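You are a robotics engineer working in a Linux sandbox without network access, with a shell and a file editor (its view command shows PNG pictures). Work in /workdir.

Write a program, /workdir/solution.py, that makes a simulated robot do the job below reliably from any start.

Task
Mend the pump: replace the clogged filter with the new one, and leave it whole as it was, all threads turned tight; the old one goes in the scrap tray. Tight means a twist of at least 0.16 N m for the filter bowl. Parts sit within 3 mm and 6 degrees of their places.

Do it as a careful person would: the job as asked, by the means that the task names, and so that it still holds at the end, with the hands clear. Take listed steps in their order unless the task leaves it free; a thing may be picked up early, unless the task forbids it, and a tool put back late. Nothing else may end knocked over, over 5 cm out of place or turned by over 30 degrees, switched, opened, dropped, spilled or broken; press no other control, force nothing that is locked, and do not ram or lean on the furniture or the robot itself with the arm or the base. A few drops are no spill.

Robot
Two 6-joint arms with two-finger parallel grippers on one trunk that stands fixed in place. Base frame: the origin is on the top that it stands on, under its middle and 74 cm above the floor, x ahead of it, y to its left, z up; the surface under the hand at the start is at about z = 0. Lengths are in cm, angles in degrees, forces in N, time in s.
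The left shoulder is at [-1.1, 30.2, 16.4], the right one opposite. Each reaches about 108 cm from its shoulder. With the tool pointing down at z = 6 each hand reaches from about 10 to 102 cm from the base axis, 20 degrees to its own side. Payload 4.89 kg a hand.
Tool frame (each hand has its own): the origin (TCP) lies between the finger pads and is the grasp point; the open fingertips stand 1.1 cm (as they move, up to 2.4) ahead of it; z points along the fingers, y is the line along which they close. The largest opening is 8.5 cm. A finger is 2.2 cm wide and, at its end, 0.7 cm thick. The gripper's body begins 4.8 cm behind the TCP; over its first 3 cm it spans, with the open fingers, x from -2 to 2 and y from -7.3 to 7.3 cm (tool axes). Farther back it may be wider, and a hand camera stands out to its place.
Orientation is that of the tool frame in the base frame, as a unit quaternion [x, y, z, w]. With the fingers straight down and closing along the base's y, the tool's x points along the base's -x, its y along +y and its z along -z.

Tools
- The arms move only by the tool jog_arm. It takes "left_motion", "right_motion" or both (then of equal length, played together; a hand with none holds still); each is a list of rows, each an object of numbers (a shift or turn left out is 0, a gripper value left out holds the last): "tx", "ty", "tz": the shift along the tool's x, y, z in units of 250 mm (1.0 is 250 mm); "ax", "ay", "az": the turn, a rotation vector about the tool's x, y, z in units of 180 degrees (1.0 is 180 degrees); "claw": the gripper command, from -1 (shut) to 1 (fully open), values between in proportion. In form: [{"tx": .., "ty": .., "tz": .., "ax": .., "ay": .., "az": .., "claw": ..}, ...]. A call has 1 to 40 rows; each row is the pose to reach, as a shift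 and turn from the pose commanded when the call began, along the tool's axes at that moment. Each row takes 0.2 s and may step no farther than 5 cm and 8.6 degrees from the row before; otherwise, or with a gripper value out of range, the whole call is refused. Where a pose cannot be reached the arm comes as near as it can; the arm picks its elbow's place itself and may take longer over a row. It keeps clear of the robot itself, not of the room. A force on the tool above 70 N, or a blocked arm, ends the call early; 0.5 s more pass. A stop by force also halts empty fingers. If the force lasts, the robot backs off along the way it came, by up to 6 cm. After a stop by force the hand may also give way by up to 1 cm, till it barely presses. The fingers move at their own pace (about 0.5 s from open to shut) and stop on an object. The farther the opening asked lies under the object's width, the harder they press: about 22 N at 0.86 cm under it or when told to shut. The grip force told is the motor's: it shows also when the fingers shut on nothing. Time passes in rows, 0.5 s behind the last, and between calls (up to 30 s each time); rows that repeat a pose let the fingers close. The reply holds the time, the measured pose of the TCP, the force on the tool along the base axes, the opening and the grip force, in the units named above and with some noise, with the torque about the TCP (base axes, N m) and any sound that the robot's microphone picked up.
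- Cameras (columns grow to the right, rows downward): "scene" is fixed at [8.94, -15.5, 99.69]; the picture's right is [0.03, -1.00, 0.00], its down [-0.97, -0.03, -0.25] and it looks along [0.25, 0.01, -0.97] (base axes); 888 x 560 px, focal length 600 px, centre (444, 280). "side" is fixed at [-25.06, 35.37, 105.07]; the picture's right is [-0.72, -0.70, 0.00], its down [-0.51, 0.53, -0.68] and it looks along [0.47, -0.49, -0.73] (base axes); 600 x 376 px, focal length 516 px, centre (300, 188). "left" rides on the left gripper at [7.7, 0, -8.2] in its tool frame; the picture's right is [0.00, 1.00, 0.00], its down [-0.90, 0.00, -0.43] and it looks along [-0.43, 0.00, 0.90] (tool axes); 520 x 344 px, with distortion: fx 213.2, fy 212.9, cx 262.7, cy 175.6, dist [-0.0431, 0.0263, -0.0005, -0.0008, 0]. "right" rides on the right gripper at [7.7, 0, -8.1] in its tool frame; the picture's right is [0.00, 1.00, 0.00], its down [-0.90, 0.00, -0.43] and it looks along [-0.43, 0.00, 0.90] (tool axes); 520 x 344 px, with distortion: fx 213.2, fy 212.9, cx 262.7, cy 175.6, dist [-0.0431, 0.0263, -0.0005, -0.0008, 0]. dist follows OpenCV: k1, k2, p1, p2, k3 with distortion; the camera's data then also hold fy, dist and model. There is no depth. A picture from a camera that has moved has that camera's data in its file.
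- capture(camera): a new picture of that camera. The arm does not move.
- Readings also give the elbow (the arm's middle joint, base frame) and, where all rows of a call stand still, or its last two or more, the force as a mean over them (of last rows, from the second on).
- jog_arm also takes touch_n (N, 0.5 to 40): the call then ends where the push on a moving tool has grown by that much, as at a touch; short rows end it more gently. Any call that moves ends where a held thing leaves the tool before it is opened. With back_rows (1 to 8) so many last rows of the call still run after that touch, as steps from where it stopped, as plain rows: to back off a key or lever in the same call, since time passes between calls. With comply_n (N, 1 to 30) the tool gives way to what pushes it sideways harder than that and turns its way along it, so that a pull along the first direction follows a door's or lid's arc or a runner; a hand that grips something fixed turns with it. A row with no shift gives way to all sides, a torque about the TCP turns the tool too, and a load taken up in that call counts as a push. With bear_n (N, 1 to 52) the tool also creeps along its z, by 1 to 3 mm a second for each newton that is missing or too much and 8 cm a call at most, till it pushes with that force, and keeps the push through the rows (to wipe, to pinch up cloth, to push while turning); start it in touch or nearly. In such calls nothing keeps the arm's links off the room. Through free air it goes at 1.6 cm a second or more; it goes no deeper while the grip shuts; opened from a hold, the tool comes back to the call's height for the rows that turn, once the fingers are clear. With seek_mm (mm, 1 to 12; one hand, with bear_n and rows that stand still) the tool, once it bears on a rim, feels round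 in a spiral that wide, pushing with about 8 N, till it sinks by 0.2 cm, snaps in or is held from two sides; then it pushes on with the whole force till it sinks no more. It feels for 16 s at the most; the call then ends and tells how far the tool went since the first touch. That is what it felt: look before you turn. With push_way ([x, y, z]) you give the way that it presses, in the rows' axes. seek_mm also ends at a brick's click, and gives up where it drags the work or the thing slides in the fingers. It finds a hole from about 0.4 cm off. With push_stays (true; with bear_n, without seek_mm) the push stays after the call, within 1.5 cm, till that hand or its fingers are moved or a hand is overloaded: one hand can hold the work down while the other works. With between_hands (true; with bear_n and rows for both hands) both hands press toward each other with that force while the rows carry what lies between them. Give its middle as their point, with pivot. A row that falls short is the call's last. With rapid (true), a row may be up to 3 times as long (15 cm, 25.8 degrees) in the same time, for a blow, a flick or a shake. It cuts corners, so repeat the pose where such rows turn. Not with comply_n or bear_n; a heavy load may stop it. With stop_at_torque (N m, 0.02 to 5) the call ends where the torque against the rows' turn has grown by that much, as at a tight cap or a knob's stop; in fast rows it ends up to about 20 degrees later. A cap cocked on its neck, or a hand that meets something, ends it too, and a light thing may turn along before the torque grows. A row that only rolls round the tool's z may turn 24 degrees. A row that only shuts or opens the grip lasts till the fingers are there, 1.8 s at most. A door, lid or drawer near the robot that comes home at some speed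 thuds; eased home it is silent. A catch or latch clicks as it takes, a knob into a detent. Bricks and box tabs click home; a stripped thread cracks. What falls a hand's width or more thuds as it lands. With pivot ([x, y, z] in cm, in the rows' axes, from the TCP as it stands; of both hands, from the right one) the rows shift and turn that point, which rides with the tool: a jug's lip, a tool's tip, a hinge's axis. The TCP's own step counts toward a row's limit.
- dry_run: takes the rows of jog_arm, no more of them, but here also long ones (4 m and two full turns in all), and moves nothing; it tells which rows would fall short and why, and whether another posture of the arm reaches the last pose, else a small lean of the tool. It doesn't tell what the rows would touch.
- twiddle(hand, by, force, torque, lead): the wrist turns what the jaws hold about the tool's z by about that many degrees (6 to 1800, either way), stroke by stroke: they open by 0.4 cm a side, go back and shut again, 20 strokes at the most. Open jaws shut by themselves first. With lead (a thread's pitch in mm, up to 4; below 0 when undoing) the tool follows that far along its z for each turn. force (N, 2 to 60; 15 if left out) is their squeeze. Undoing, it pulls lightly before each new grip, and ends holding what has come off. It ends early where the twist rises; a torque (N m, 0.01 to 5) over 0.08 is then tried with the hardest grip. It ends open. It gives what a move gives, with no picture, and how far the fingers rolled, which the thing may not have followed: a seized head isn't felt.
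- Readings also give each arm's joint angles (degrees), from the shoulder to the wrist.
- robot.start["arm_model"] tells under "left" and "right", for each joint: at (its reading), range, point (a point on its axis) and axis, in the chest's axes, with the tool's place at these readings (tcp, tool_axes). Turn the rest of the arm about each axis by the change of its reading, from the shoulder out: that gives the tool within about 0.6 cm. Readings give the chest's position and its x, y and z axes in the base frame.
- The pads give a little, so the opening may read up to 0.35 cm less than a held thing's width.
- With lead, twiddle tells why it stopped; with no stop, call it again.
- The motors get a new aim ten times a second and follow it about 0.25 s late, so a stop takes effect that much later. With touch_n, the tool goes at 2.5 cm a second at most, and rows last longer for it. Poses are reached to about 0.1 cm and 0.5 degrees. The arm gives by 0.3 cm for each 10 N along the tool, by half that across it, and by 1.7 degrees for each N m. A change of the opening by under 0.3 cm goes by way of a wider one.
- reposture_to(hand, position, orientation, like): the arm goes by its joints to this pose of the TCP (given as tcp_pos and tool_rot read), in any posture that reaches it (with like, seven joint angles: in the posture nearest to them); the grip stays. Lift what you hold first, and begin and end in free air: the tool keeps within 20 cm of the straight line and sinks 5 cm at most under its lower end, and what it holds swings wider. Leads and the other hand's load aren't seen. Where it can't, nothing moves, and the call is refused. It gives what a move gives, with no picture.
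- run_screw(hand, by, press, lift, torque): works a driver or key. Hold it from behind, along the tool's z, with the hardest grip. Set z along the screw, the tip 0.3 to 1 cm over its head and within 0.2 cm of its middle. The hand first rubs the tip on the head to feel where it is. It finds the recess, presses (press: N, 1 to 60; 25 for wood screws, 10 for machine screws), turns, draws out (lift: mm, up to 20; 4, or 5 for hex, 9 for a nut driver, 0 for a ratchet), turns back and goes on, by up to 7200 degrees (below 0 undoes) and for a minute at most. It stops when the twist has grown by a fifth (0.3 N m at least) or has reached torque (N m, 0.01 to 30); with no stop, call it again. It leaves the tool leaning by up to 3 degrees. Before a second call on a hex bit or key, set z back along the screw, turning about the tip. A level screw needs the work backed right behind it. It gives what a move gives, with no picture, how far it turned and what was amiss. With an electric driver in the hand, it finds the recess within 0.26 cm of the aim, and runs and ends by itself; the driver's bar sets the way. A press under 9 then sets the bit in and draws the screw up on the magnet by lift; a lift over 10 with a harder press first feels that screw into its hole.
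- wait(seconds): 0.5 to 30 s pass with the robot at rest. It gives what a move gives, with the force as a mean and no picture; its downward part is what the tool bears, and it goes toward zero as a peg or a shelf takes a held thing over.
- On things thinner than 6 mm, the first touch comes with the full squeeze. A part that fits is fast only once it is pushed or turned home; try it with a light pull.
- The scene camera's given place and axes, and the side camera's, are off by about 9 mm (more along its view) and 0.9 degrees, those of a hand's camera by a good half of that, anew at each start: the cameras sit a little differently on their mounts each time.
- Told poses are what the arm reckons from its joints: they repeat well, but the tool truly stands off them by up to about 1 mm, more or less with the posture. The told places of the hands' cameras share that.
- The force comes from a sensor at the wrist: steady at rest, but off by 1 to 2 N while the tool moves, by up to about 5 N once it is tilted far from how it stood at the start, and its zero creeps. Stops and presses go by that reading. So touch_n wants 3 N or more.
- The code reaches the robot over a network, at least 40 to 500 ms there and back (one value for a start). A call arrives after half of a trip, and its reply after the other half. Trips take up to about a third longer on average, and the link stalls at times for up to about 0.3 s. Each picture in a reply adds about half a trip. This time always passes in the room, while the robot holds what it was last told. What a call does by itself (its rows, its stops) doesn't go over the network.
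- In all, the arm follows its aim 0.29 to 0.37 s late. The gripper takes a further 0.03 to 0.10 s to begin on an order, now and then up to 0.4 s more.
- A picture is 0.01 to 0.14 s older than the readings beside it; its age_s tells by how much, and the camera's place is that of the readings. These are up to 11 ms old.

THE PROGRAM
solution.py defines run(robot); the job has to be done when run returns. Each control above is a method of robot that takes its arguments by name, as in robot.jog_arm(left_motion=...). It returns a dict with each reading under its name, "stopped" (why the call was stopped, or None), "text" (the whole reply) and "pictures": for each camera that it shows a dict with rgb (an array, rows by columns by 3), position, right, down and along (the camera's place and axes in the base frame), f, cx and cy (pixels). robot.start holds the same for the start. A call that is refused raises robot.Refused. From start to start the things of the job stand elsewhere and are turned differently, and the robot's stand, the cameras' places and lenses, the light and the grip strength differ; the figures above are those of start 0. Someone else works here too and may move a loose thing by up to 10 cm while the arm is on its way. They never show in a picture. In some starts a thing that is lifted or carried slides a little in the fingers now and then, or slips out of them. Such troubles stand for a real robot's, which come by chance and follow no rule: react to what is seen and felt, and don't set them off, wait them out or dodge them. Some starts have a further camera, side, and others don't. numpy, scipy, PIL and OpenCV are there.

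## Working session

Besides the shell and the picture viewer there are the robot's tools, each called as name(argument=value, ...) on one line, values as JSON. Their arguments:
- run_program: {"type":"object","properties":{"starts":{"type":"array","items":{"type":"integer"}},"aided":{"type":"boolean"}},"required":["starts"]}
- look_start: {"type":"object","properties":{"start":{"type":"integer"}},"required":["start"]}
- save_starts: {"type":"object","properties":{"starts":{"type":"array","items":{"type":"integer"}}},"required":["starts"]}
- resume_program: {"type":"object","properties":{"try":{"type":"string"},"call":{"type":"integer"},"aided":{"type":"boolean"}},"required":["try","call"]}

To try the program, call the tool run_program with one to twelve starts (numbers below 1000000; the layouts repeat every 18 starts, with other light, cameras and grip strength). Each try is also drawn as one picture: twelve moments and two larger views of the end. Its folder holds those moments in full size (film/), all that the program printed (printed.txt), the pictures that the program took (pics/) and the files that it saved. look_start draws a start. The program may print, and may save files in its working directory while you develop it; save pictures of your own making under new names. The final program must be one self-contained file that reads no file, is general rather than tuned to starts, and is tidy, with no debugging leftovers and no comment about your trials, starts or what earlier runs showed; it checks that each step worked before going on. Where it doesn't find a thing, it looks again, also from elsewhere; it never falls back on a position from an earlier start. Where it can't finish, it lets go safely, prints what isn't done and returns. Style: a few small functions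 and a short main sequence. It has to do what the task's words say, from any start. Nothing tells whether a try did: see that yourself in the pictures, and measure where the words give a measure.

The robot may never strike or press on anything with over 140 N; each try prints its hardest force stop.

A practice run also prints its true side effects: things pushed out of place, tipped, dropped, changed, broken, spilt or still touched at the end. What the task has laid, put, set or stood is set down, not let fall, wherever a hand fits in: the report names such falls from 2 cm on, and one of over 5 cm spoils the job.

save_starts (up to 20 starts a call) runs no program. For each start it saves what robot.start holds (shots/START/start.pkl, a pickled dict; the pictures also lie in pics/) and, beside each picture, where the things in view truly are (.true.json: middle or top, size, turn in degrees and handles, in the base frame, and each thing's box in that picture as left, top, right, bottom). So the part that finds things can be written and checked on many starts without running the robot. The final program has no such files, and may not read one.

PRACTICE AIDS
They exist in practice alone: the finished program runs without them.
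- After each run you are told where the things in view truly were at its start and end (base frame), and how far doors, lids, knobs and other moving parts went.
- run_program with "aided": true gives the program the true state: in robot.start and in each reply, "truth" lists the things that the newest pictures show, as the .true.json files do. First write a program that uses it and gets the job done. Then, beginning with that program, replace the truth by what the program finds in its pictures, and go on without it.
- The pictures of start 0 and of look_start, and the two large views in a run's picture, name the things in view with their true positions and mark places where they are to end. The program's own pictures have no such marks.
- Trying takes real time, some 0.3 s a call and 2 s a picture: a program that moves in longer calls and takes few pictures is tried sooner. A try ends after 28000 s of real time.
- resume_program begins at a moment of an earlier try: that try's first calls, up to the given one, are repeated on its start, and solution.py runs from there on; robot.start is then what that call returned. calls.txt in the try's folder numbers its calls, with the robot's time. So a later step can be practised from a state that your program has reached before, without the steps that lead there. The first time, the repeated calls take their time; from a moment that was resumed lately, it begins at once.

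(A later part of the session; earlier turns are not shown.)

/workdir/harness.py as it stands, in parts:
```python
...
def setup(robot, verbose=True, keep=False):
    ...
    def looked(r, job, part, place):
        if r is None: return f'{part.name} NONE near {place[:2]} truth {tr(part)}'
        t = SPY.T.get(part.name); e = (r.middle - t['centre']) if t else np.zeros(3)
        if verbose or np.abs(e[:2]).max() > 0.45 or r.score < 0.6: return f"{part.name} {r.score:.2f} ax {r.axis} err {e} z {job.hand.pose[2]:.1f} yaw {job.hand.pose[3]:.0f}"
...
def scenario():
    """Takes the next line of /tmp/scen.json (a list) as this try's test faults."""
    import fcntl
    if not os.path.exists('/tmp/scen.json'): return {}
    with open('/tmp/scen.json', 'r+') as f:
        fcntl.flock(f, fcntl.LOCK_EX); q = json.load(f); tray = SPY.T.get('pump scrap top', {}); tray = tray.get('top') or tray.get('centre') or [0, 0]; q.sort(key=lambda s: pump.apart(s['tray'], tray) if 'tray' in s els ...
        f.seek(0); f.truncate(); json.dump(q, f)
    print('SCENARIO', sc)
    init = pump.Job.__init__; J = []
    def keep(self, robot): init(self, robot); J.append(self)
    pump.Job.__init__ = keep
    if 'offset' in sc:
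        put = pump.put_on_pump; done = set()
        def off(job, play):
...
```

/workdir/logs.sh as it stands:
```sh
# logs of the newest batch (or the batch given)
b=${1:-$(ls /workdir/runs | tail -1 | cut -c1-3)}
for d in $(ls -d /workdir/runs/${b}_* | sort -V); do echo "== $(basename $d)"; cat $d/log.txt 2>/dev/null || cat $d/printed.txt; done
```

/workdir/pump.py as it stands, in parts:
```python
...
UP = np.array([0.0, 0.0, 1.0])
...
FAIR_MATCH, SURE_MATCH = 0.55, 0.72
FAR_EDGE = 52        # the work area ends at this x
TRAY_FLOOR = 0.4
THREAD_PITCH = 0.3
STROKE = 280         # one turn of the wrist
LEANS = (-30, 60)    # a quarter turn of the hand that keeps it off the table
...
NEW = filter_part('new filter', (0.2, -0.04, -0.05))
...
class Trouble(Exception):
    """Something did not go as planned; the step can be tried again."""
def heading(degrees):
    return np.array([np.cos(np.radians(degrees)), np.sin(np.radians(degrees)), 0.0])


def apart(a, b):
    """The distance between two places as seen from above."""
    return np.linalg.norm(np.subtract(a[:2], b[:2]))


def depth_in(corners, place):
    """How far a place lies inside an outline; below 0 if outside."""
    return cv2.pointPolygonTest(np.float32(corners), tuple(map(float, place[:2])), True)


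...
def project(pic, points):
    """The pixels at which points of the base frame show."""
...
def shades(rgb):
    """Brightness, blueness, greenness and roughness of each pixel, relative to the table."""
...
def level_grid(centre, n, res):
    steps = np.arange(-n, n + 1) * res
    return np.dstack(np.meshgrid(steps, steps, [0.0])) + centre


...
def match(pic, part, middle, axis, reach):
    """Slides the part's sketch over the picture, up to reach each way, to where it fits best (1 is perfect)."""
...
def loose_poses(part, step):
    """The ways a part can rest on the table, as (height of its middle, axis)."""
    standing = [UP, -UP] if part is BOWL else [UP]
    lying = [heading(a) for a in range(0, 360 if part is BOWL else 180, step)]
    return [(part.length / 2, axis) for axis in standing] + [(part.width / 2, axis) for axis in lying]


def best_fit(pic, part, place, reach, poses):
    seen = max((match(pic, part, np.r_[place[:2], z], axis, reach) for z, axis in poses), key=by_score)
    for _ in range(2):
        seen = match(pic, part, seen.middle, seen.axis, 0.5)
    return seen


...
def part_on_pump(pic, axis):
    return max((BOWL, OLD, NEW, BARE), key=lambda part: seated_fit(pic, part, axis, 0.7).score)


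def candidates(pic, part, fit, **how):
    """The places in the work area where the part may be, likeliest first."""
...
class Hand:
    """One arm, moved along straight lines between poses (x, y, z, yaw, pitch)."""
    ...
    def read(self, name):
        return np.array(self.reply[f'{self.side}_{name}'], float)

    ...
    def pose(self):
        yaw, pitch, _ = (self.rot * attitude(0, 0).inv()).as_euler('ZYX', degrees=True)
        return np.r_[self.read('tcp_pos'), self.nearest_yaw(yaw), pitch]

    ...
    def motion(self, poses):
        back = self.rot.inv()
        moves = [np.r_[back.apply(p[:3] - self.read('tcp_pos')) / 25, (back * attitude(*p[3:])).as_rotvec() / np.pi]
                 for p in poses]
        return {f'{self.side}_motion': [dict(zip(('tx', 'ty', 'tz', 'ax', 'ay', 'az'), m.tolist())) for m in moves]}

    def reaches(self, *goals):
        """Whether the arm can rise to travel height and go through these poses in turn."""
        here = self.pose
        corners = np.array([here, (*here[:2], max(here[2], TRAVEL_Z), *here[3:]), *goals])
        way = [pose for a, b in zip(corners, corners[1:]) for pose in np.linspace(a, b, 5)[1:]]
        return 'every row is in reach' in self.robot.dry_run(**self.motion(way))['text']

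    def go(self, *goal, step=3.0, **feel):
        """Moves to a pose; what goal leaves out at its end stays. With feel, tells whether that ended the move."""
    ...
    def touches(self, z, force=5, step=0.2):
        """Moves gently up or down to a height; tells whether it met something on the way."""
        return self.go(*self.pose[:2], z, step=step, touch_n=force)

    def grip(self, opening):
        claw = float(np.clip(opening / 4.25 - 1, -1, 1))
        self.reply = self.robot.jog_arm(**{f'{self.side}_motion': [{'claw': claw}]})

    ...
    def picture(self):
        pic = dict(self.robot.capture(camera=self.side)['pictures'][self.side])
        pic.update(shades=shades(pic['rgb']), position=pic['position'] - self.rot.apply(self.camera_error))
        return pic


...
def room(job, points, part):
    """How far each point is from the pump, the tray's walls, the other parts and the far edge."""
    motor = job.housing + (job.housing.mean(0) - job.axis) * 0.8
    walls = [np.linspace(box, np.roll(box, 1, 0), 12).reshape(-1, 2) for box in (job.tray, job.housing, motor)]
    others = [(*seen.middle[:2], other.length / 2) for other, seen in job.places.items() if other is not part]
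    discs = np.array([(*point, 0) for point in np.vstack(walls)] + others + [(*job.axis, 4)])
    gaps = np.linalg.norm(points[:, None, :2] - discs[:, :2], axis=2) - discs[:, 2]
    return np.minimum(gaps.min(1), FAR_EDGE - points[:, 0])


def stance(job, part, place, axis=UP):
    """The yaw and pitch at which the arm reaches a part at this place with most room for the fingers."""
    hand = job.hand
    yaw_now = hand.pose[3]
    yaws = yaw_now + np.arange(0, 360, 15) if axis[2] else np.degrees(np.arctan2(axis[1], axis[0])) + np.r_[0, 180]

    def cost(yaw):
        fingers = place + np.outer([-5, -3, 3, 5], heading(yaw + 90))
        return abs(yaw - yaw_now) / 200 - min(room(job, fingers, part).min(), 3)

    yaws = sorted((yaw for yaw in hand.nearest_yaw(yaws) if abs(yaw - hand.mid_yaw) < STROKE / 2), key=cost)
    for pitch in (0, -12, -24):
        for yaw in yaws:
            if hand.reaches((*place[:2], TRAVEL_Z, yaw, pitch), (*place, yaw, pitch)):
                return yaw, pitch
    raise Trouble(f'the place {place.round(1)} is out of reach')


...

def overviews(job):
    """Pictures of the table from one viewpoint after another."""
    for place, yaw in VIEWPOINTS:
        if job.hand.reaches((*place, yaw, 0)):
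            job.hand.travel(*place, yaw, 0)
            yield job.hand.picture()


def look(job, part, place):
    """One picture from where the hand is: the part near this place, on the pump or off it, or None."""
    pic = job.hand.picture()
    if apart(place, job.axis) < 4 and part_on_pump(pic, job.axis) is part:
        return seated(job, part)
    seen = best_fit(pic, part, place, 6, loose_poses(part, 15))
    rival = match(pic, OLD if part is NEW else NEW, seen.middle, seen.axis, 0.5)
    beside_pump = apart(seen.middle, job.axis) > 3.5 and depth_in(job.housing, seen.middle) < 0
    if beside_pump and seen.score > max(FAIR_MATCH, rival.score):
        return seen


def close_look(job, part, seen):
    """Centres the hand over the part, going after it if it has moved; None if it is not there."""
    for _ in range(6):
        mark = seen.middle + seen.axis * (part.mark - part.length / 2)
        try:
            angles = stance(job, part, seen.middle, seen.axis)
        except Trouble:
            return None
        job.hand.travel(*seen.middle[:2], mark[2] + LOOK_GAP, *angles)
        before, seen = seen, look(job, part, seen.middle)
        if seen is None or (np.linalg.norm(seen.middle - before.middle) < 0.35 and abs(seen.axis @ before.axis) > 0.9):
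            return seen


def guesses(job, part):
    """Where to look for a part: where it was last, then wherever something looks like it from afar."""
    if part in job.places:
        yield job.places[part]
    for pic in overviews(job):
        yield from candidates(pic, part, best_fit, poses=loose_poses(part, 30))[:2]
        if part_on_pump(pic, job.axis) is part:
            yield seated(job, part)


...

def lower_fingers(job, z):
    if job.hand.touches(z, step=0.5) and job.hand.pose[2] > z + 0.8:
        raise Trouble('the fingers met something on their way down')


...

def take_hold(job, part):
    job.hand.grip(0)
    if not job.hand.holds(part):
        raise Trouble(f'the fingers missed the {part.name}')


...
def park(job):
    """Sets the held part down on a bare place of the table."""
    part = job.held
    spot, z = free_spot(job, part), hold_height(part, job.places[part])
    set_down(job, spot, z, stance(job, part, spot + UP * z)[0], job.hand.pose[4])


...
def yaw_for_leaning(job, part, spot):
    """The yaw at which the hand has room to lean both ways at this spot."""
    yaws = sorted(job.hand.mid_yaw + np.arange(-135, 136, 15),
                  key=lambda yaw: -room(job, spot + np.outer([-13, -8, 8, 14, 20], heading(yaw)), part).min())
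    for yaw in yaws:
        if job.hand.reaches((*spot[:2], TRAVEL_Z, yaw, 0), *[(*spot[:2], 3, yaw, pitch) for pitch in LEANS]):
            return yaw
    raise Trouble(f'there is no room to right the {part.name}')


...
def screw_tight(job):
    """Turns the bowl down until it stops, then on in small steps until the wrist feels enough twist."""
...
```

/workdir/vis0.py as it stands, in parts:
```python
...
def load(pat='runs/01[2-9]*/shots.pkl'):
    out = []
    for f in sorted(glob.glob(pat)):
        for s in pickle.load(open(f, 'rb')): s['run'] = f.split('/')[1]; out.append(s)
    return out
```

View /workdir/runs/019_start39/film.png

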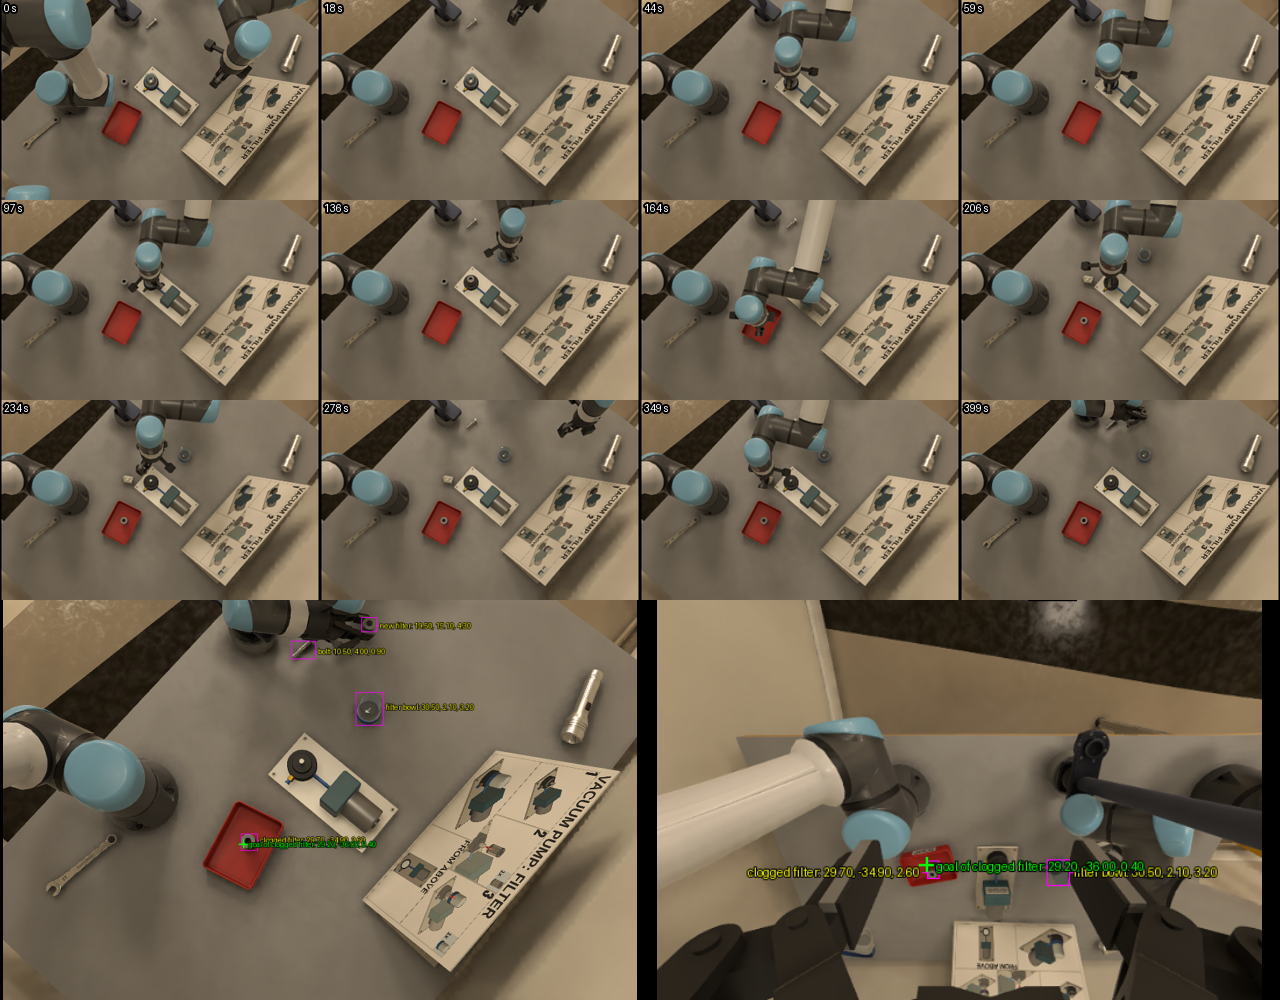

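```bash
cd /workdir && cp solution.py my/wrapper.py && cat > solution.py <<'E'
import sys
sys.path.insert(0, '/workdir')
import pump, numpy as np
def run(robot):
    h = pump.Hand(robot, 'left'); h.mid_yaw = -57
    print(h.pose.round(1), h.read('joint angles'))
    print(h.touches(h.pose[2] - 5, force=4), h.pose.round(1), h.read('force'), h.read('wrist_torque'), h.reply['stopped'])
    print(h.reply['text'][:300])
E
python3 - <<'E'
import pickle,cv2,numpy as np
from pump import *
L=pickle.load(open('runs/019_start39/looks.pkl','rb')); ims=[]
for s in [s for s in L if s['tag']=='overviews'][:7:6]:
    g=level_grid(np.array([10,-5,0.]),300,0.15)
    im=cv2.remap(s['pic']['rgb'][...,::-1].copy(),np.float32(project(s['pic'],g)),None,cv2.INTER_LINEAR); im=np.uint8(np.clip(im*1.4,0,255))
    for x in range(-10,41,10):
        for y in range(-40,41,10):
            u=(int((x-10)/0.15+300),int((y+5)/0.15+300)); cv2.circle(im,u,2,(0,255,255),-1)
            if y==0 or x==0: cv2.putText(im,f'{x},{y}',u,0,0.4,(0,255,255))
    ims.append(im[:,150:])
cv2.imwrite('my/a.png',np.hstack(ims))
E
```

```text
(no output)
```

resume_program(try="019_start39", call=227, aided=true)

```text
start 39: the program ran to its end; ended at 383 s after 1 calls; force stops 0; side effects: pump filter is still touched; picture: runs/020_start39/film.png
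truly, at the start (base frame, cm): new filter middle [19.2, -23.0, 2.2], turned -71.0 degrees; filter bowl middle [27.5, -16.0, 6.2], turned -90.0 degrees; clogged filter middle [27.5, -16.0, 6.1], turned -90.0 degrees; pump scrap top [29.2, -36.0, 0.4], turned -77.0 degrees; leaflet middle [64.9, -8.6, 13.3], turned -93.0 degrees; safety goggles middle [64.5, -66.0, 3.7], turned -100.0 degrees; torch middle [64.5, 32.0, 2.2], turned -76.0 degrees
truly, at the end (base frame, cm): new filter middle [19.4, 15.2, 4.7], turned -57.0 degrees; filter bowl middle [30.5, 2.1, 3.2], turned 17.0 degrees; clogged filter middle [29.7, -34.9, 2.6], turned -120.0 degrees; pump scrap top [29.2, -36.0, 0.4], turned -77.0 degrees; bolt middle [10.5, 4.0, 0.9], turned -98.0 degrees
[  18.5   14.2    5.9 -132.2   60.2] [ 73.9  16.5   0.  129.1 102.3 137.  -38.3]
False [  18.5   14.2    5.7 -132.    60.2] [1.6 0.  1.5] [-0.23  0.27  0.13] None
time_s: 382.9
left_tcp_pos: [18.49, 14.18, 5.74]
left_tool_rot: [0.791, 0.352, 0.458, -0.204]
left_force: [1.6, 0.0, 1.5]
left_wrist_torque: [-0.23, 0.27, 0.13]
left_opening: 2.73
left_finger_force: 23.9
left_joint angles: [74.1, 16.6, 0.0, 129.5, 103.3, 137.3, -38.5]
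left_elbow: [8.71, 30.1, 57.1]
```

View /workdir/my/a.png

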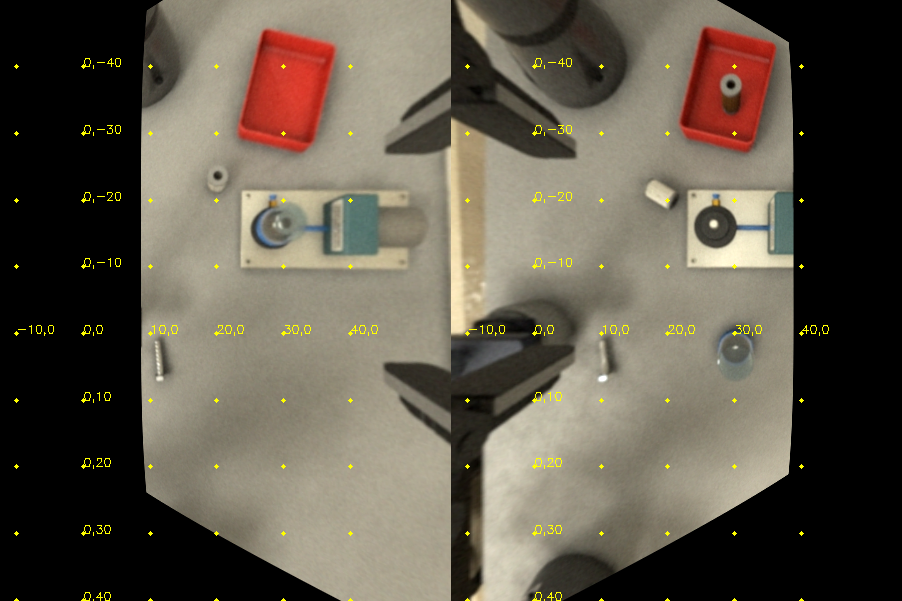

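```bash
cd /workdir && cat > solution.py <<'E'
import sys
sys.path.insert(0, '/workdir')
import pump, numpy as np
def run(robot):
    h = pump.Hand(robot, 'left'); h.mid_yaw = -57
    p = h.pose
    print(robot.dry_run(**h.motion([np.r_[p[:2], z, p[3:]] for z in (5, 4, 3, 2)]))['text'][:600])
    print(h.reaches((*p[:2], 14.2, p[3], 0), *[(*p[:2], 3, p[3], a) for a in (-30, 60)]))
    print(robot.dry_run(**h.motion([np.r_[p[:2], 3, p[3], a] for a in (30, 45, 60)]))['text'][:600])
E
```

```text
(no output)
```

resume_program(try="019_start39", call=227, aided=true)

```text
start 39: the program ran to its end; ended at 383 s after 3 calls; force stops 0; side effects: pump filter is still touched; picture: runs/021_start39/film.png
truly, at the start (base frame, cm): new filter middle [19.2, -23.0, 2.2], turned -71.0 degrees; filter bowl middle [27.5, -16.0, 6.2], turned -90.0 degrees; clogged filter middle [27.5, -16.0, 6.1], turned -90.0 degrees; pump scrap top [29.2, -36.0, 0.4], turned -77.0 degrees; leaflet middle [64.9, -8.6, 13.3], turned -93.0 degrees; safety goggles middle [64.5, -66.0, 3.7], turned -100.0 degrees; torch middle [64.5, 32.0, 2.2], turned -76.0 degrees
truly, at the end (base frame, cm): new filter middle [19.4, 15.2, 4.9], turned -56.0 degrees; filter bowl middle [30.5, 2.1, 3.2], turned 17.0 degrees; clogged filter middle [29.7, -34.9, 2.6], turned -120.0 degrees; pump scrap top [29.2, -36.0, 0.4], turned -77.0 degrees; bolt middle [10.5, 4.0, 0.9], turned -98.0 degrees
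left hand would fall short: row 1, 2, 3, 4 (row 1: the arm would meet the robot's body; short by 0.5 cm and 0.0 degrees; no clear posture reaches the last pose from here; it does with the tool turned by [5.0, 6.0, 13.0] degrees about the base axes)
False
left hand would fall short: row 3 (row 3: the arm would meet the robot's body; short by 0.0 cm and 4.0 degrees; no clear posture reaches the last pose from here; it does with the tool turned by [5.0, 6.0, 13.0] degrees about the base axes)
```

```bash
cd /workdir && cp my/wrapper.py solution.py && python3 - <<'E'
s=open('pump.py').read()
def rep(a,b,n=1):
    global s
    assert s.count(a)==n,(a,s.count(a))
    s=s.replace(a,b)
rep("TRAY_FLOOR = 0.4\n","ROBOT_FEET = [(0, 0, 7), (6, 41, 9), (6, -41, 9)]    # x, y and radius\nTRAY_FLOOR = 0.4\n")
rep('''    """How far each point is from the pump, the tray's walls, the other parts and the far edge."""''','''    """How far each point is from the pump, the tray's walls, the other parts, the robot and the far edge."""''')
rep("+ others + [(*job.axis, 4)])","+ others + [(*job.axis, 3.7)] + ROBOT_FEET)")
rep('''def stance(job''','''def could_rest(job, part, seen):
    return room(job, seen.middle[None], part)[0] > 0 and depth_in(job.housing, seen.middle) < 0


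def stance(job''')
rep('''    beside_pump = apart(seen.middle, job.axis) > 3.5 and depth_in(job.housing, seen.middle) < 0
    if beside_pump and seen.score > max(FAIR_MATCH, rival.score):
''','''    if seen.score > max(FAIR_MATCH, rival.score) and could_rest(job, part, seen):
''')
rep('''        yield from candidates(pic, part, best_fit, poses=loose_poses(part, 30))[:2]
''','''        found = candidates(pic, part, best_fit, poses=loose_poses(part, 30))
        yield from [seen for seen in found if could_rest(job, part, seen)][:2]
''')
rep("stance(job, part, spot + UP * z)[0], job.hand.pose[4])","*stance(job, part, spot + UP * z))")
rep("[-13, -8, 8, 14, 20]","[-13, -8, 8, 14, 20, 26]")
rep("*[(*spot[:2], 3, yaw, pitch) for pitch in LEANS]","*[(*spot[:2], 0, yaw, pitch) for pitch in LEANS]")
i=s.index('def lower_fingers('); j=s.index('def take_hold(')
s=s[:i]+'''def gets_down(hand, z):
    return not hand.touches(z, step=0.5) or hand.pose[2] < z + 0.8


def reach_for(job, part, seen):
    """Lowers the open fingers round the part, with a last look on the way; closer together if they are blocked."""
    hand, z = job.hand, seen.middle[2] + part.back
    for slack in (2.4, 1.0):
        hand.go(*seen.middle[:2], z + 6)
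        hand.grip(part.width + slack)
        again = gets_down(hand, z + 4.5) and look(job, part, seen.middle)
        if not again or apart(again.middle, seen.middle) > 0.6:
            raise Trouble(f'the {part.name} is not where it was seen')
        if gets_down(hand, z):
            return
    raise Trouble(f'the fingers meet something beside the {part.name}')


'''+s[j:]
open('pump.py','w').write(s)
E
python3 -c "
import pickle;print([t for t in pickle.load(open('/workdir/runs/019_start39/looks.pkl','rb'))[0]['truth'].items() if 'scrap' in t[0]])" | cut -c1-600
```

```text
[('pump scrap', {'name': 'pump scrap', 'top': [29.2, -36.0, 0.4], 'size': [14.4, 10.4], 'yaw': -77.0}), ('scrap tray', {'name': 'scrap tray', 'centre': [29.2, -36.0, 1.6], 'size': [15.0, 11.0, 3.2], 'yaw': -77.0, 'tilt': 0, 'foot_top_z': [0.0, 3.2]})]
```

```bash
cd /workdir && python3 - <<'E'
s=open('pump.py').read()
def rep(a,b,n=1):
    global s
    assert s.count(a)==n,(a,s.count(a))
    s=s.replace(a,b)
rep('''    hand, z = job.hand, seen.middle[2] + part.back
    for slack in (2.4, 1.0):
        hand.go(*seen.middle[:2], z + 6)
''','''    hand = job.hand
    above, z = hand.pose[2], seen.middle[2] + part.back
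    for slack in (2.4, 1.0):
        hand.go(*seen.middle[:2], above)
''')
open('pump.py','w').write(s)
h=open('harness.py').read()
h=h.replace("'pump scrap top'","'pump scrap'")
open('harness.py','w').write(h)
E
cat > /tmp/scen.json <<'E'
[{"tray":[29.2,-36.0],"drop":[["new",1,0.95,5]]},{"tray":[26.6,-36.8],"drop":[["clog",1,0.03,8]]},{"tray":[24.9,-36.6]},{"drop":[["new",1,0.9,-10]]},{"drop":[["new",1,0.75,14]]},{"drop":[["clog",1,0.3,-8]]},{"drop":[["filter",2,0.6,20]]},{"drop":[["new",1,0.97,0]]}]
E
cat > short.sh <<'E'
sh /workdir/logs.sh $1 | grep -v -e 'feel_top' -e centre_on -e SOUND -e '^END' -e NONE -e 'tilt [0-9]->[0-9] in hand' | sed -e 's/ft hand).*\[\(.*\)/ \1/' -e 's/ in hand.*//' -e "s/screw_tight.*'Y/Y/" | cut -c1-150
E
```

```text
(no output)
```

run_program(starts=[39,41,53,43,44,45,46,47], aided=true)

```text
start 39: the program ran to its end; ended at 641 s after 400 calls; force stops 0; side effects: none; picture: runs/022_start39/film.png
truly, at the start (base frame, cm): new filter middle [19.2, -23.0, 2.2], turned -71.0 degrees; filter bowl middle [27.5, -16.0, 6.2], turned -90.0 degrees; clogged filter middle [27.5, -16.0, 6.1], turned -90.0 degrees; pump scrap top [29.2, -36.0, 0.4], turned -77.0 degrees; leaflet middle [64.9, -8.6, 13.3], turned -93.0 degrees; safety goggles middle [64.5, -66.0, 3.7], turned -100.0 degrees; torch middle [64.5, 32.0, 2.2], turned -76.0 degrees
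truly, at the end (base frame, cm): new filter middle [27.4, -15.9, 6.1], turned 18.0 degrees; filter bowl middle [27.5, -16.0, 6.2], turned 26.0 degrees; clogged filter middle [29.6, -34.9, 2.6], turned -120.0 degrees; pump scrap top [29.2, -36.0, 0.4], turned -77.0 degrees; scrap tray middle [29.2, -36.0, 1.6], turned -77.0 degrees; leaflet middle [64.9, -8.6, 13.3], turned -93.0 degrees

start 41: the program ran to its end; ended at 244 s after 140 calls; force stops 0; side effects: pump clogged was dropped, not set down; picture: runs/022_start41/film.png
truly, at the start (base frame, cm): new filter middle [23.6, -23.7, 2.2], turned -32.0 degrees; filter bowl middle [27.5, -16.0, 6.2], turned -90.0 degrees; clogged filter middle [27.5, -16.0, 6.1], turned -90.0 degrees; pump scrap top [26.6, -36.8, 0.4], turned -111.0 degrees; leaflet middle [60.5, -20.6, 13.3], turned -95.0 degrees; scrap tray middle [26.6, -36.8, 1.6], turned -111.0 degrees; bolt middle [10.5, 4.0, 0.9], turned -98.0 degrees
truly, at the end (base frame, cm): new filter middle [23.6, -23.7, 2.2], turned -32.0 degrees; filter bowl middle [30.6, 2.0, 3.2], turned 14.0 degrees; clogged filter middle [27.5, -26.0, 2.2], turned 112.0 degrees; pump scrap top [26.6, -36.8, 0.4], turned -111.0 degrees; scrap tray middle [26.6, -36.8, 1.6], turned -111.0 degrees; leaflet middle [60.5, -20.6, 13.3], turned -95.0 degrees; bolt middle [10.5, 4.0, 0.9], turned -98.0 degrees

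start 53: the program ran to its end; ended at 322 s after 141 calls; force stops 0; side effects: none; picture: runs/022_start53/film.png
truly, at the start (base frame, cm): new filter middle [43.3, -28.5, 2.2], turned -154.0 degrees; filter bowl middle [27.5, -16.0, 6.2], turned -90.0 degrees; clogged filter middle [27.5, -16.0, 6.1], turned -90.0 degrees; pump scrap top [24.9, -36.6, 0.4], turned -91.0 degrees; safety goggles middle [64.5, -66.0, 3.7], turned -100.0 degrees; leaflet middle [61.4, -9.6, 13.3], turned -96.0 degrees; scrap tray middle [24.9, -36.6, 1.6], turned -91.0 degrees
truly, at the end (base frame, cm): new filter middle [27.5, -16.1, 6.1], turned 127.0 degrees; filter bowl middle [27.5, -16.0, 6.2], turned 38.0 degrees; clogged filter middle [24.9, -35.9, 2.6], turned -150.0 degrees; pump scrap top [24.9, -36.6, 0.4], turned -91.0 degrees; bolt middle [10.5, 4.0, 0.9], turned -98.0 degrees; scrap tray middle [24.9, -36.6, 1.6], turned -91.0 degrees; leaflet middle [61.4, -9.6, 13.3], turned -96.0 degrees

start 43: the program ran to its end; ended at 802 s after 715 calls; force stops 0; side effects: none; picture: runs/022_start43/film.png
truly, at the start (base frame, cm): new filter middle [25.3, 3.4, 2.2], turned 49.0 degrees; filter bowl middle [27.5, -16.0, 6.2], turned -90.0 degrees; clogged filter middle [27.5, -16.0, 6.1], turned -90.0 degrees; pump scrap top [38.8, -35.2, 0.4], turned -78.0 degrees; leaflet middle [63.4, -16.3, 13.3], turned -88.0 degrees; safety goggles middle [64.5, -66.0, 3.7], turned -100.0 degrees; torch middle [64.5, 32.0, 2.2], turned -76.0 degrees; scrap tray middle [38.8, -35.2, 1.6], turned -78.0 degrees
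truly, at the end (base frame, cm): new filter middle [25.6, -11.9, 2.8], turned 61.0 degrees; filter bowl middle [38.4, 12.0, 3.2], turned 31.0 degrees; clogged filter middle [39.3, -35.5, 2.6], turned -134.0 degrees; pump scrap top [38.8, -35.2, 0.4], turned -78.0 degrees; torch middle [64.5, 32.0, 2.2], turned -76.0 degrees; leaflet middle [63.4, -16.3, 13.3], turned -88.0 degrees; bolt middle [10.5, 4.0, 0.9], turned -98.0 degrees

start 44: the program ran to its end; ended at 373 s after 172 calls; force stops 0; side effects: none; picture: runs/022_start44/film.png
truly, at the start (base frame, cm): new filter middle [19.6, -5.0, 2.2], turned 159.0 degrees; filter bowl middle [27.5, -16.0, 6.2], turned -90.0 degrees; clogged filter middle [27.5, -16.0, 6.1], turned -90.0 degrees; pump scrap top [29.9, -37.7, 0.4], turned -75.0 degrees; leaflet middle [61.4, -15.1, 13.3], turned -95.0 degrees; safety goggles middle [64.5, -66.0, 3.7], turned -100.0 degrees; scrap tray middle [29.9, -37.7, 1.6], turned -75.0 degrees
truly, at the end (base frame, cm): new filter middle [27.4, -16.0, 6.1], turned -130.0 degrees; filter bowl middle [27.5, -16.0, 6.2], turned 37.0 degrees; clogged filter middle [29.8, -36.8, 2.6], turned -135.0 degrees; pump scrap top [29.9, -37.7, 0.4], turned -75.0 degrees; bolt middle [10.5, 4.0, 0.9], turned -98.0 degrees; scrap tray middle [29.9, -37.7, 1.6], turned -75.0 degrees; leaflet middle [61.4, -15.1, 13.3], turned -95.0 degrees

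start 45: the program ran to its end; ended at 328 s after 168 calls; force stops 0; side effects: none; picture: runs/022_start45/film.png
truly, at the start (base frame, cm): new filter middle [19.6, 7.9, 2.2], turned 121.0 degrees; filter bowl middle [27.5, -16.0, 6.2], turned -90.0 degrees; clogged filter middle [27.5, -16.0, 6.1], turned -90.0 degrees; pump scrap top [31.3, -36.5, 0.4], turned -124.0 degrees; leaflet middle [65.1, -11.8, 13.3], turned -91.0 degrees; safety goggles middle [64.5, -66.0, 3.7], turned -100.0 degrees
truly, at the end (base frame, cm): new filter middle [27.5, -16.0, 6.1], turned 73.0 degrees; filter bowl middle [27.5, -16.0, 6.2], turned -56.0 degrees; clogged filter middle [30.5, -36.6, 2.6], turned -150.0 degrees; pump scrap top [31.3, -36.5, 0.4], turned -124.0 degrees; bolt middle [10.5, 4.0, 0.9], turned -98.0 degrees; scrap tray middle [31.3, -36.5, 1.6], turned -124.0 degrees; leaflet middle [65.1, -11.8, 13.3], turned -91.0 degrees

start 46: the program ran to its end; ended at 354 s after 167 calls; force stops 0; side effects: none; picture: runs/022_start46/film.png
truly, at the start (base frame, cm): new filter middle [14.4, -14.1, 2.2], turned -171.0 degrees; filter bowl middle [27.5, -16.0, 6.2], turned -90.0 degrees; clogged filter middle [27.5, -16.0, 6.1], turned -90.0 degrees; pump scrap top [35.2, -37.3, 0.4], turned -126.0 degrees; leaflet middle [60.8, -12.7, 13.3], turned -92.0 degrees; scrap tray middle [35.2, -37.3, 1.6], turned -126.0 degrees; safety goggles middle [64.5, -66.0, 3.7], turned -100.0 degrees; spanner middle [6.5, -60.0, 0.4], turned -99.0 degrees; torch middle [64.5, 32.0, 2.2], turned -76.0 degrees
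truly, at the end (base frame, cm): new filter middle [27.5, -16.0, 6.1], turned -161.0 degrees; filter bowl middle [27.5, -16.0, 6.2], turned 35.0 degrees; clogged filter middle [34.5, -36.1, 2.6], turned -67.0 degrees; pump scrap top [35.2, -37.3, 0.4], turned -126.0 degrees; scrap tray middle [35.2, -37.3, 1.6], turned -126.0 degrees; leaflet middle [60.8, -12.7, 13.3], turned -92.0 degrees

start 47: the program ran to its end; ended at 398 s after 208 calls; force stops 0; side effects: none; picture: runs/022_start47/film.png
truly, at the start (base frame, cm): new filter middle [21.2, -1.8, 2.2], turned -47.0 degrees; filter bowl middle [27.5, -16.0, 6.2], turned -90.0 degrees; clogged filter middle [27.5, -16.0, 6.1], turned -90.0 degrees; pump scrap top [41.6, -35.0, 0.4], turned -83.0 degrees; leaflet middle [61.7, -2.3, 13.3], turned -92.0 degrees; safety goggles middle [64.5, -66.0, 3.7], turned -100.0 degrees; scrap tray middle [41.6, -35.0, 1.6], turned -83.0 degrees; bolt middle [10.5, 4.0, 0.9], turned -98.0 degrees
truly, at the end (base frame, cm): new filter middle [27.5, -16.1, 6.1], turned 106.0 degrees; filter bowl middle [27.5, -16.0, 6.2], turned -26.0 degrees; clogged filter middle [41.9, -35.1, 2.6], turned -134.0 degrees; pump scrap top [41.6, -35.0, 0.4], turned -83.0 degrees; scrap tray middle [41.6, -35.0, 1.6], turned -83.0 degrees; leaflet middle [61.7, -2.3, 13.3], turned -92.0 degrees
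```

```bash
cd /workdir; sh short.sh 022; cat /tmp/scen.json
```

```text
== 022_start39
SCENARIO {'tray': [29.2, -36.0], 'drop': [['new', 1, 0.95, 5]]}
   [94 207s] new filter: [27.2, -16.2, 12.7]->[19.7, -26.5, 1.4] tilt 6->90
   [95 209s] new filter: [19.7, -26.5, 1.4]->[19.8, -27.5, 1.4] tilt 90->90
fit_new_filter: TEST DROP
[185 327s] look new filter 0.64 ax [0.5  0.87 0.  ] err [-6.84 -6.35  0.  ] z 7.5 yaw -180
fit_new_filter: the new filter is not where it was seen
   [325 458s] new filter: [18.9, 14.1, 1.5]->[18.8, 14.8, 1.4] tilt 92->90
   [327 462s] new filter: [18.8, 14.8, 1.4]->[18.9, 14.1, 1.4] tilt 90->89
   [329 467s] new filter: [19.6, 14.2, 4.6]->[17.2, 14.0, 4.9] tilt 89->179
[344 491s] look new filter 0.79 ax [0. 0. 1.] err [-0.6   0.07  0.  ] z 8.2 yaw 3
   seek [ 27.31 -15.75   7.65 -56.46  -0.3 ]  -0.13, 0.11, 0.0]']
[394 629s] Y-58/6.95', 0.13, 0.16, 0.17, 0.21, 0.23, 0.25]
The pump is mended.
== 022_start41
SCENARIO {'tray': [26.6, -36.8], 'drop': [['clog', 1, 0.03, 8]]}
   [68 144s] clogged filter: [27.7, -16.9, 12.7]->[27.5, -26.0, 2.2] tilt 7->180
scrap_old_filter: TEST DROP
scrap_old_filter: the fingers meet something beside the clogged filter
scrap_old_filter: the fingers meet something beside the clogged filter
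scrap_old_filter: the fingers meet something beside the clogged filter
scrap_old_filter: the fingers meet something beside the clogged filter
Not done: scrap_old_filter, fit_new_filter, fit_bowl, stand_back
== 022_start43
SCENARIO {'drop': [['new', 1, 0.75, 14]]}
   [93 186s] new filter: [25.3, 3.4, 12.8]->[26.8, -11.2, 13.1] tilt 1->14
   [94 187s] new filter: [26.8, -11.2, 13.1]->[25.6, -11.9, 2.8] tilt 14->0
fit_new_filter: TEST DROP
[103 199s] look new filter 0.69 ax [0.97 0.26 0.  ] err [-0.4   1.26 -1.4 ] z 13.4 yaw -82
[111 210s] look new filter 0.72 ax [0.97 0.26 0.  ] err [-1.09  0.81 -1.4 ] z 13.4 yaw -60
[119 221s] look new filter 0.72 ax [0.97 0.26 0.  ] err [-0.81  1.06 -1.4 ] z 13.4 yaw -75
[130 237s] look new filter 0.73 ax [0.97 0.26 0.  ] err [-1.02  0.87 -1.4 ] z 13.4 yaw -60
[138 247s] look new filter 0.72 ax [0.97 0.26 0.  ] err [-0.75  1.12 -1.4 ] z 13.3 yaw -75
[146 258s] look new filter 0.72 ax [0.97 0.26 0.  ] err [-0.73  1.07 -1.4 ] z 13.3 yaw -75
fit_new_filter: the new filter was not found
[261 353s] look new filter 0.73 ax [0.97 0.26 0.  ] err [-1.08  0.85 -1.4 ] z 13.4 yaw -60
[269 364s] look new filter 0.71 ax [1. 0. 0.] err [-0.75  1.01 -1.4 ] z 13.4 yaw -75
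[277 374s] look new filter 0.71 ax [0.97 0.26 0.  ] err [-0.82  1.01 -1.4 ] z 13.4 yaw -75
[283 383s] look new filter 0.74 ax [0.97 0.26 0.  ] err [-1.01  0.84 -1.4 ] z 13.4 yaw -60
[291 394s] look new filter 0.70 ax [1. 0. 0.] err [-0.78  0.97 -1.4 ] z 13.4 yaw -75
[299 404s] look new filter 0.71 ax [1. 0. 0.] err [-0.72  1.02 -1.4 ] z 13.3 yaw -75
[389 486s] look new filter 0.72 ax [1. 0. 0.] err [-0.84  1.03 -1.4 ] z 13.4 yaw -70
[397 497s] look new filter 0.71 ax [1. 0. 0.] err [-0.75  1.03 -1.4 ] z 13.4 yaw -75
[405 507s] look new filter 0.72 ax [1. 0. 0.] err [-0.74  1.03 -1.4 ] z 13.4 yaw -75
fit_new_filter: the new filter was not found
[416 523s] look new filter 0.73 ax [0.97 0.26 0.  ] err [-1.06  0.89 -1.4 ] z 13.4 yaw -60
[424 534s] look new filter 0.71 ax [0.97 0.26 0.  ] err [-0.86  0.98 -1.4 ] z 13.3 yaw -75
[432 545s] look new filter 0.72 ax [1. 0. 0.] err [-0.94  1.09 -1.4 ] z 13.3 yaw -60
[438 554s] look new filter 0.73 ax [0.97 0.26 0.  ] err [-1.    0.83 -1.4 ] z 13.4 yaw -60
[446 565s] look new filter 0.71 ax [1. 0. 0.] err [-0.77  0.98 -1.4 ] z 13.3 yaw -75
[454 576s] look new filter 0.70 ax [1. 0. 0.] err [-0.81  1.03 -1.4 ] z 13.3 yaw -75
fit_new_filter: the new filter was not found
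[567 664s] look new filter 0.67 ax [0.97 0.26 0.  ] err [-0.3   1.24 -1.4 ] z 13.3 yaw -85
[575 675s] look new filter 0.73 ax [0.97 0.26 0.  ] err [-1.09  0.86 -1.4 ] z 13.3 yaw -60
[583 686s] look new filter 0.71 ax [1. 0. 0.] err [-0.74  0.98 -1.4 ] z 13.4 yaw -75
[594 701s] look new filter 0.73 ax [0.97 0.26 0.  ] err [-1.09  0.86 -1.4 ] z 13.4 yaw -60
[602 712s] look new filter 0.72 ax [1. 0. 0.] err [-0.73  1.02 -1.4 ] z 13.4 yaw -75
[610 722s] look new filter 0.73 ax [0.97 0.26 0.  ] err [-0.94  0.92 -1.4 ] z 13.4 yaw -60
fit_new_filter: the new filter was not found
Not done: fit_new_filter, fit_bowl, stand_back
== 022_start44
SCENARIO {'drop': [['new', 1, 0.9, -10]]}
   [93 198s] new filter: [19.6, -5.1, 12.7]->[26.8, -14.7, 12.8] tilt 0->10
   [94 199s] new filter: [26.8, -14.7, 12.8]->[24.5, -8.1, 2.2] tilt 10->180
fit_new_filter: TEST DROP
[166 361s] Y-54/7.05', 0.14, 0.13, 0.17, 0.19, 0.2, 0.25, 0.27]
The pump is mended.
== 022_start45
SCENARIO {'drop': [['filter', 2, 0.6, 20]]}
   [115 217s] filter bowl: [34.4, 2.0, 13.2]->[30.0, -8.5, 13.2] tilt 0->20
   [116 218s] filter bowl: [30.0, -8.5, 13.2]->[25.8, -6.7, 3.2] tilt 20->0
fit_bowl: TEST DROP
[162 318s] Y-60/6.89', 0.16, 0.2, 0.23, 0.23, 0.27]
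The pump is mended.
== 022_start46
SCENARIO {'drop': [['clog', 1, 0.3, -8]]}
scrap_old_filter: TEST DROP
   seek [ 27.3  -15.74   7.48 -56.31  -1.23]  -0.04, 0.16, 0.02]']
[161 343s] Y-60/7.07', 0.19, 0.2, 0.22, 0.26, 0.26, 0.29]
The pump is mended.
== 022_start47
SCENARIO {'drop': [['new', 1, 0.97, 0]]}
   [91 178s] new filter: [27.3, -15.6, 12.7]->[22.5, -7.3, 1.4] tilt 0->90
fit_new_filter: TEST DROP
[100 185s] look new filter 0.67 ax [0. 0. 1.] err [ 0.5  -3.95  0.8 ] z 13.4 yaw 38
   [126 227s] new filter: [20.8, 10.7, 4.7]->[19.9, 8.8, 5.0] tilt 90->180
[202 388s] Y-59/7.07', 0.12, 0.14, 0.08, 0.15, 0.21, 0.24, 0.26, 0.24, 0.24, 0.3]
The pump is mended.
== 022_start53
SCENARIO {'tray': [24.9, -36.6]}
[135 311s] Y-60/6.90', 0.19, 0.21, 0.24, 0.26]
The pump is mended.
[]
```

```bash
cd /workdir && cat > /tmp/v.py <<'E'
import sys; sys.path.insert(0,'/workdir')
from pump import *
import pickle
np.set_printoptions(precision=2, suppress=True, linewidth=220)
ims=[]
L=pickle.load(open('runs/022_start41/looks.pkl','rb'))
p=L[0]['pic']; p['shades']=shades(p['rgb']); print([(round(s.score,2),s.middle) for s in candidates(p,NEW,best_fit,poses=[(2.2,UP)])][:3])
for s in L[-3:-1]: ims.append(s['pic']['rgb']); print(s['pose'])
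L=pickle.load(open('runs/022_start43/looks.pkl','rb'))
K=[s for s in L if s['tag']=='look' and s['truth']['new filter']['centre'][2]==2.8]
for s in K[:8]:
    p=s['pic']; p['shades']=shades(p['rgb']); c=np.array([25.6,-11.9])
    a=best_fit(p,NEW,c,2,[(2.2,UP)]); b=best_fit(p,NEW,c,6,loose_poses(NEW,15)); print(s['n'],s['pose'],round(a.score,2),a.middle,round(b.score,2),b.middle,b.axis,part_on_pump(p,np.array([27.5,-16])).name)
ims+= [K[0]['pic']['rgb'],K[1]['pic']['rgb']]
cv2.imwrite('my/a.png',np.uint8(np.clip(np.vstack([np.hstack(ims[:2]),np.hstack(ims[2:])])[...,::-1]*1.3,0,255)))
E
python3 /tmp/v.py
```

```text
[(0.76, array([ 23.82, -23.81,   2.2 ]))]
[ 27.56 -26.18  13.45  -0.11   0.  ]
[ 27.55 -26.25   8.16  -0.11   0.  ]
103 [ 26.86 -11.19  13.39 -82.46   0.16] 0.66 [ 25.34 -12.05   2.2 ] 0.7 [ 25.09 -10.58   1.4 ] [1. 0. 0.] bare spigot
107 [  25.2   -10.61   10.4  -165.07   -0.24] 0.68 [ 25.27 -11.97   2.2 ] 0.68 [ 25.27 -11.97   2.2 ] [0. 0. 1.] bare spigot
111 [ 25.26 -12.01  13.37 -60.     0.17] 0.66 [ 25.5  -11.99   2.2 ] 0.72 [ 24.51 -11.09   1.4 ] [0.97 0.26 0.  ] bare spigot
115 [ 24.5  -11.09  10.35  15.06   0.21] 0.72 [ 25.78 -11.74   2.2 ] 0.72 [ 25.78 -11.74   2.2 ] [0. 0. 1.] bare spigot
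119 [ 25.8  -11.67  13.42 -74.79  -0.41] 0.66 [ 25.41 -12.05   2.2 ] 0.72 [ 24.79 -10.84   1.4 ] [0.97 0.26 0.  ] bare spigot
123 [ 24.76 -10.85  10.37  15.06   0.2 ] 0.71 [ 25.77 -11.76   2.2 ] 0.71 [ 25.77 -11.76   2.2 ] [0. 0. 1.] bare spigot
130 [ 25.65 -11.91  13.39 -59.85   0.14] 0.66 [ 25.49 -12.01   2.2 ] 0.73 [ 24.59 -11.03   1.4 ] [0.97 0.26 0.  ] bare spigot
134 [ 24.6  -11.02  10.39  14.93   0.05] 0.72 [ 25.76 -11.75   2.2 ] 0.72 [ 25.76 -11.75   2.2 ] [0. 0. 1.] bare spigot
```

View /workdir/my/a.png

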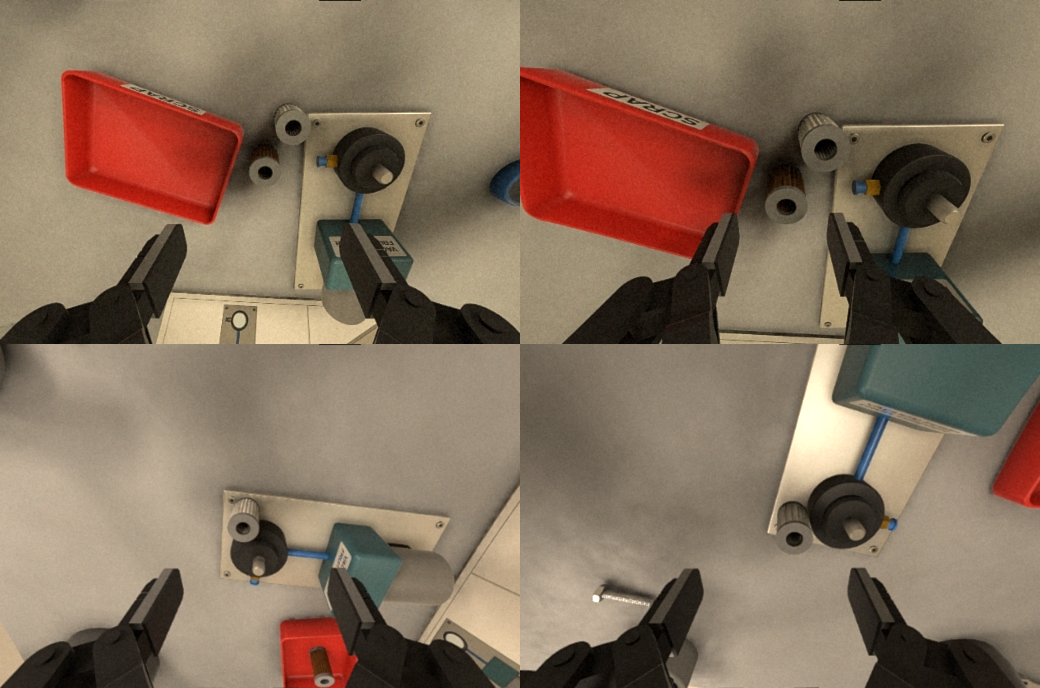

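```bash
cd /workdir && python3 - <<'E'
s=open('pump.py').read()
def rep(a,b,n=1):
    global s
    assert s.count(a)==n,(a,s.count(a))
    s=s.replace(a,b)
rep("[(0, 0, 7), (6, 41, 9), (6, -41, 9)]","[(0, 0, 8), (6, 41, 11), (6, -41, 11)]")
rep('''        fingers = place + np.outer([-5, -3, 3, 5], heading(yaw + 90))
''','''        fingers = place + np.outer(np.r_[spread, -spread], heading(yaw + 90))
''')
rep('''    yaw_now = hand.pose[3]
''','''    yaw_now, spread = hand.pose[3], part.width / 2 + np.array([0.8, 1.6, 2.4, 3.2])
''')
rep('''def best_fit(pic, part, place, reach, poses):
    seen = max((match(pic, part, np.r_[place[:2], z], axis, reach) for z, axis in poses), key=by_score)
''','''def best_fit(pic, part, place, reach, poses, expected=None):
    """The best match among these poses; in a close call, the one that stands or lies as the expected axis does."""
    fits = [match(pic, part, np.r_[place[:2], z], axis, reach) for z, axis in poses]
    seen = max(fits, key=lambda s: s.score + 0.08 * (expected is not None and s.axis[2] == expected[2]))
''')
rep('''def look(job, part, place):
    """One picture from where the hand is: the part near this place, on the pump or off it, or None."""
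    pic = job.hand.picture()
    if apart(place, job.axis) < 4 and''','''def look(job, part, before):
    """One picture from where the hand is: the part near where it was before, on the pump or off it, or None."""
    pic = job.hand.picture()
    if apart(before.middle, job.axis) < 4 and''')
rep("best_fit(pic, part, place, 6, loose_poses(part, 15))","best_fit(pic, part, before.middle, 6, loose_poses(part, 15), before.axis)")
rep("look(job, part, seen.middle)","look(job, part, seen)",2)
open('pump.py','w').write(s)
h=open('harness.py').read()
h=h.replace("NONE near {place[:2]}","NONE near {place.middle[:2]}")
open('harness.py','w').write(h)
E
cat > /tmp/scen.json <<'E'
[{"tray":[38.8,-35.2],"drop":[["new",1,0.75,14]]},{"tray":[26.6,-36.8],"drop":[["clog",1,0.03,8]]},{"drop":[["new",1,0.4,0]]},{"drop":[["new",1,0.8,0]]},{"drop":[["clog",1,0.45,0]]},{"drop":[["filter",1,0.3,0]]}]
E
```

```text
(no output)
```

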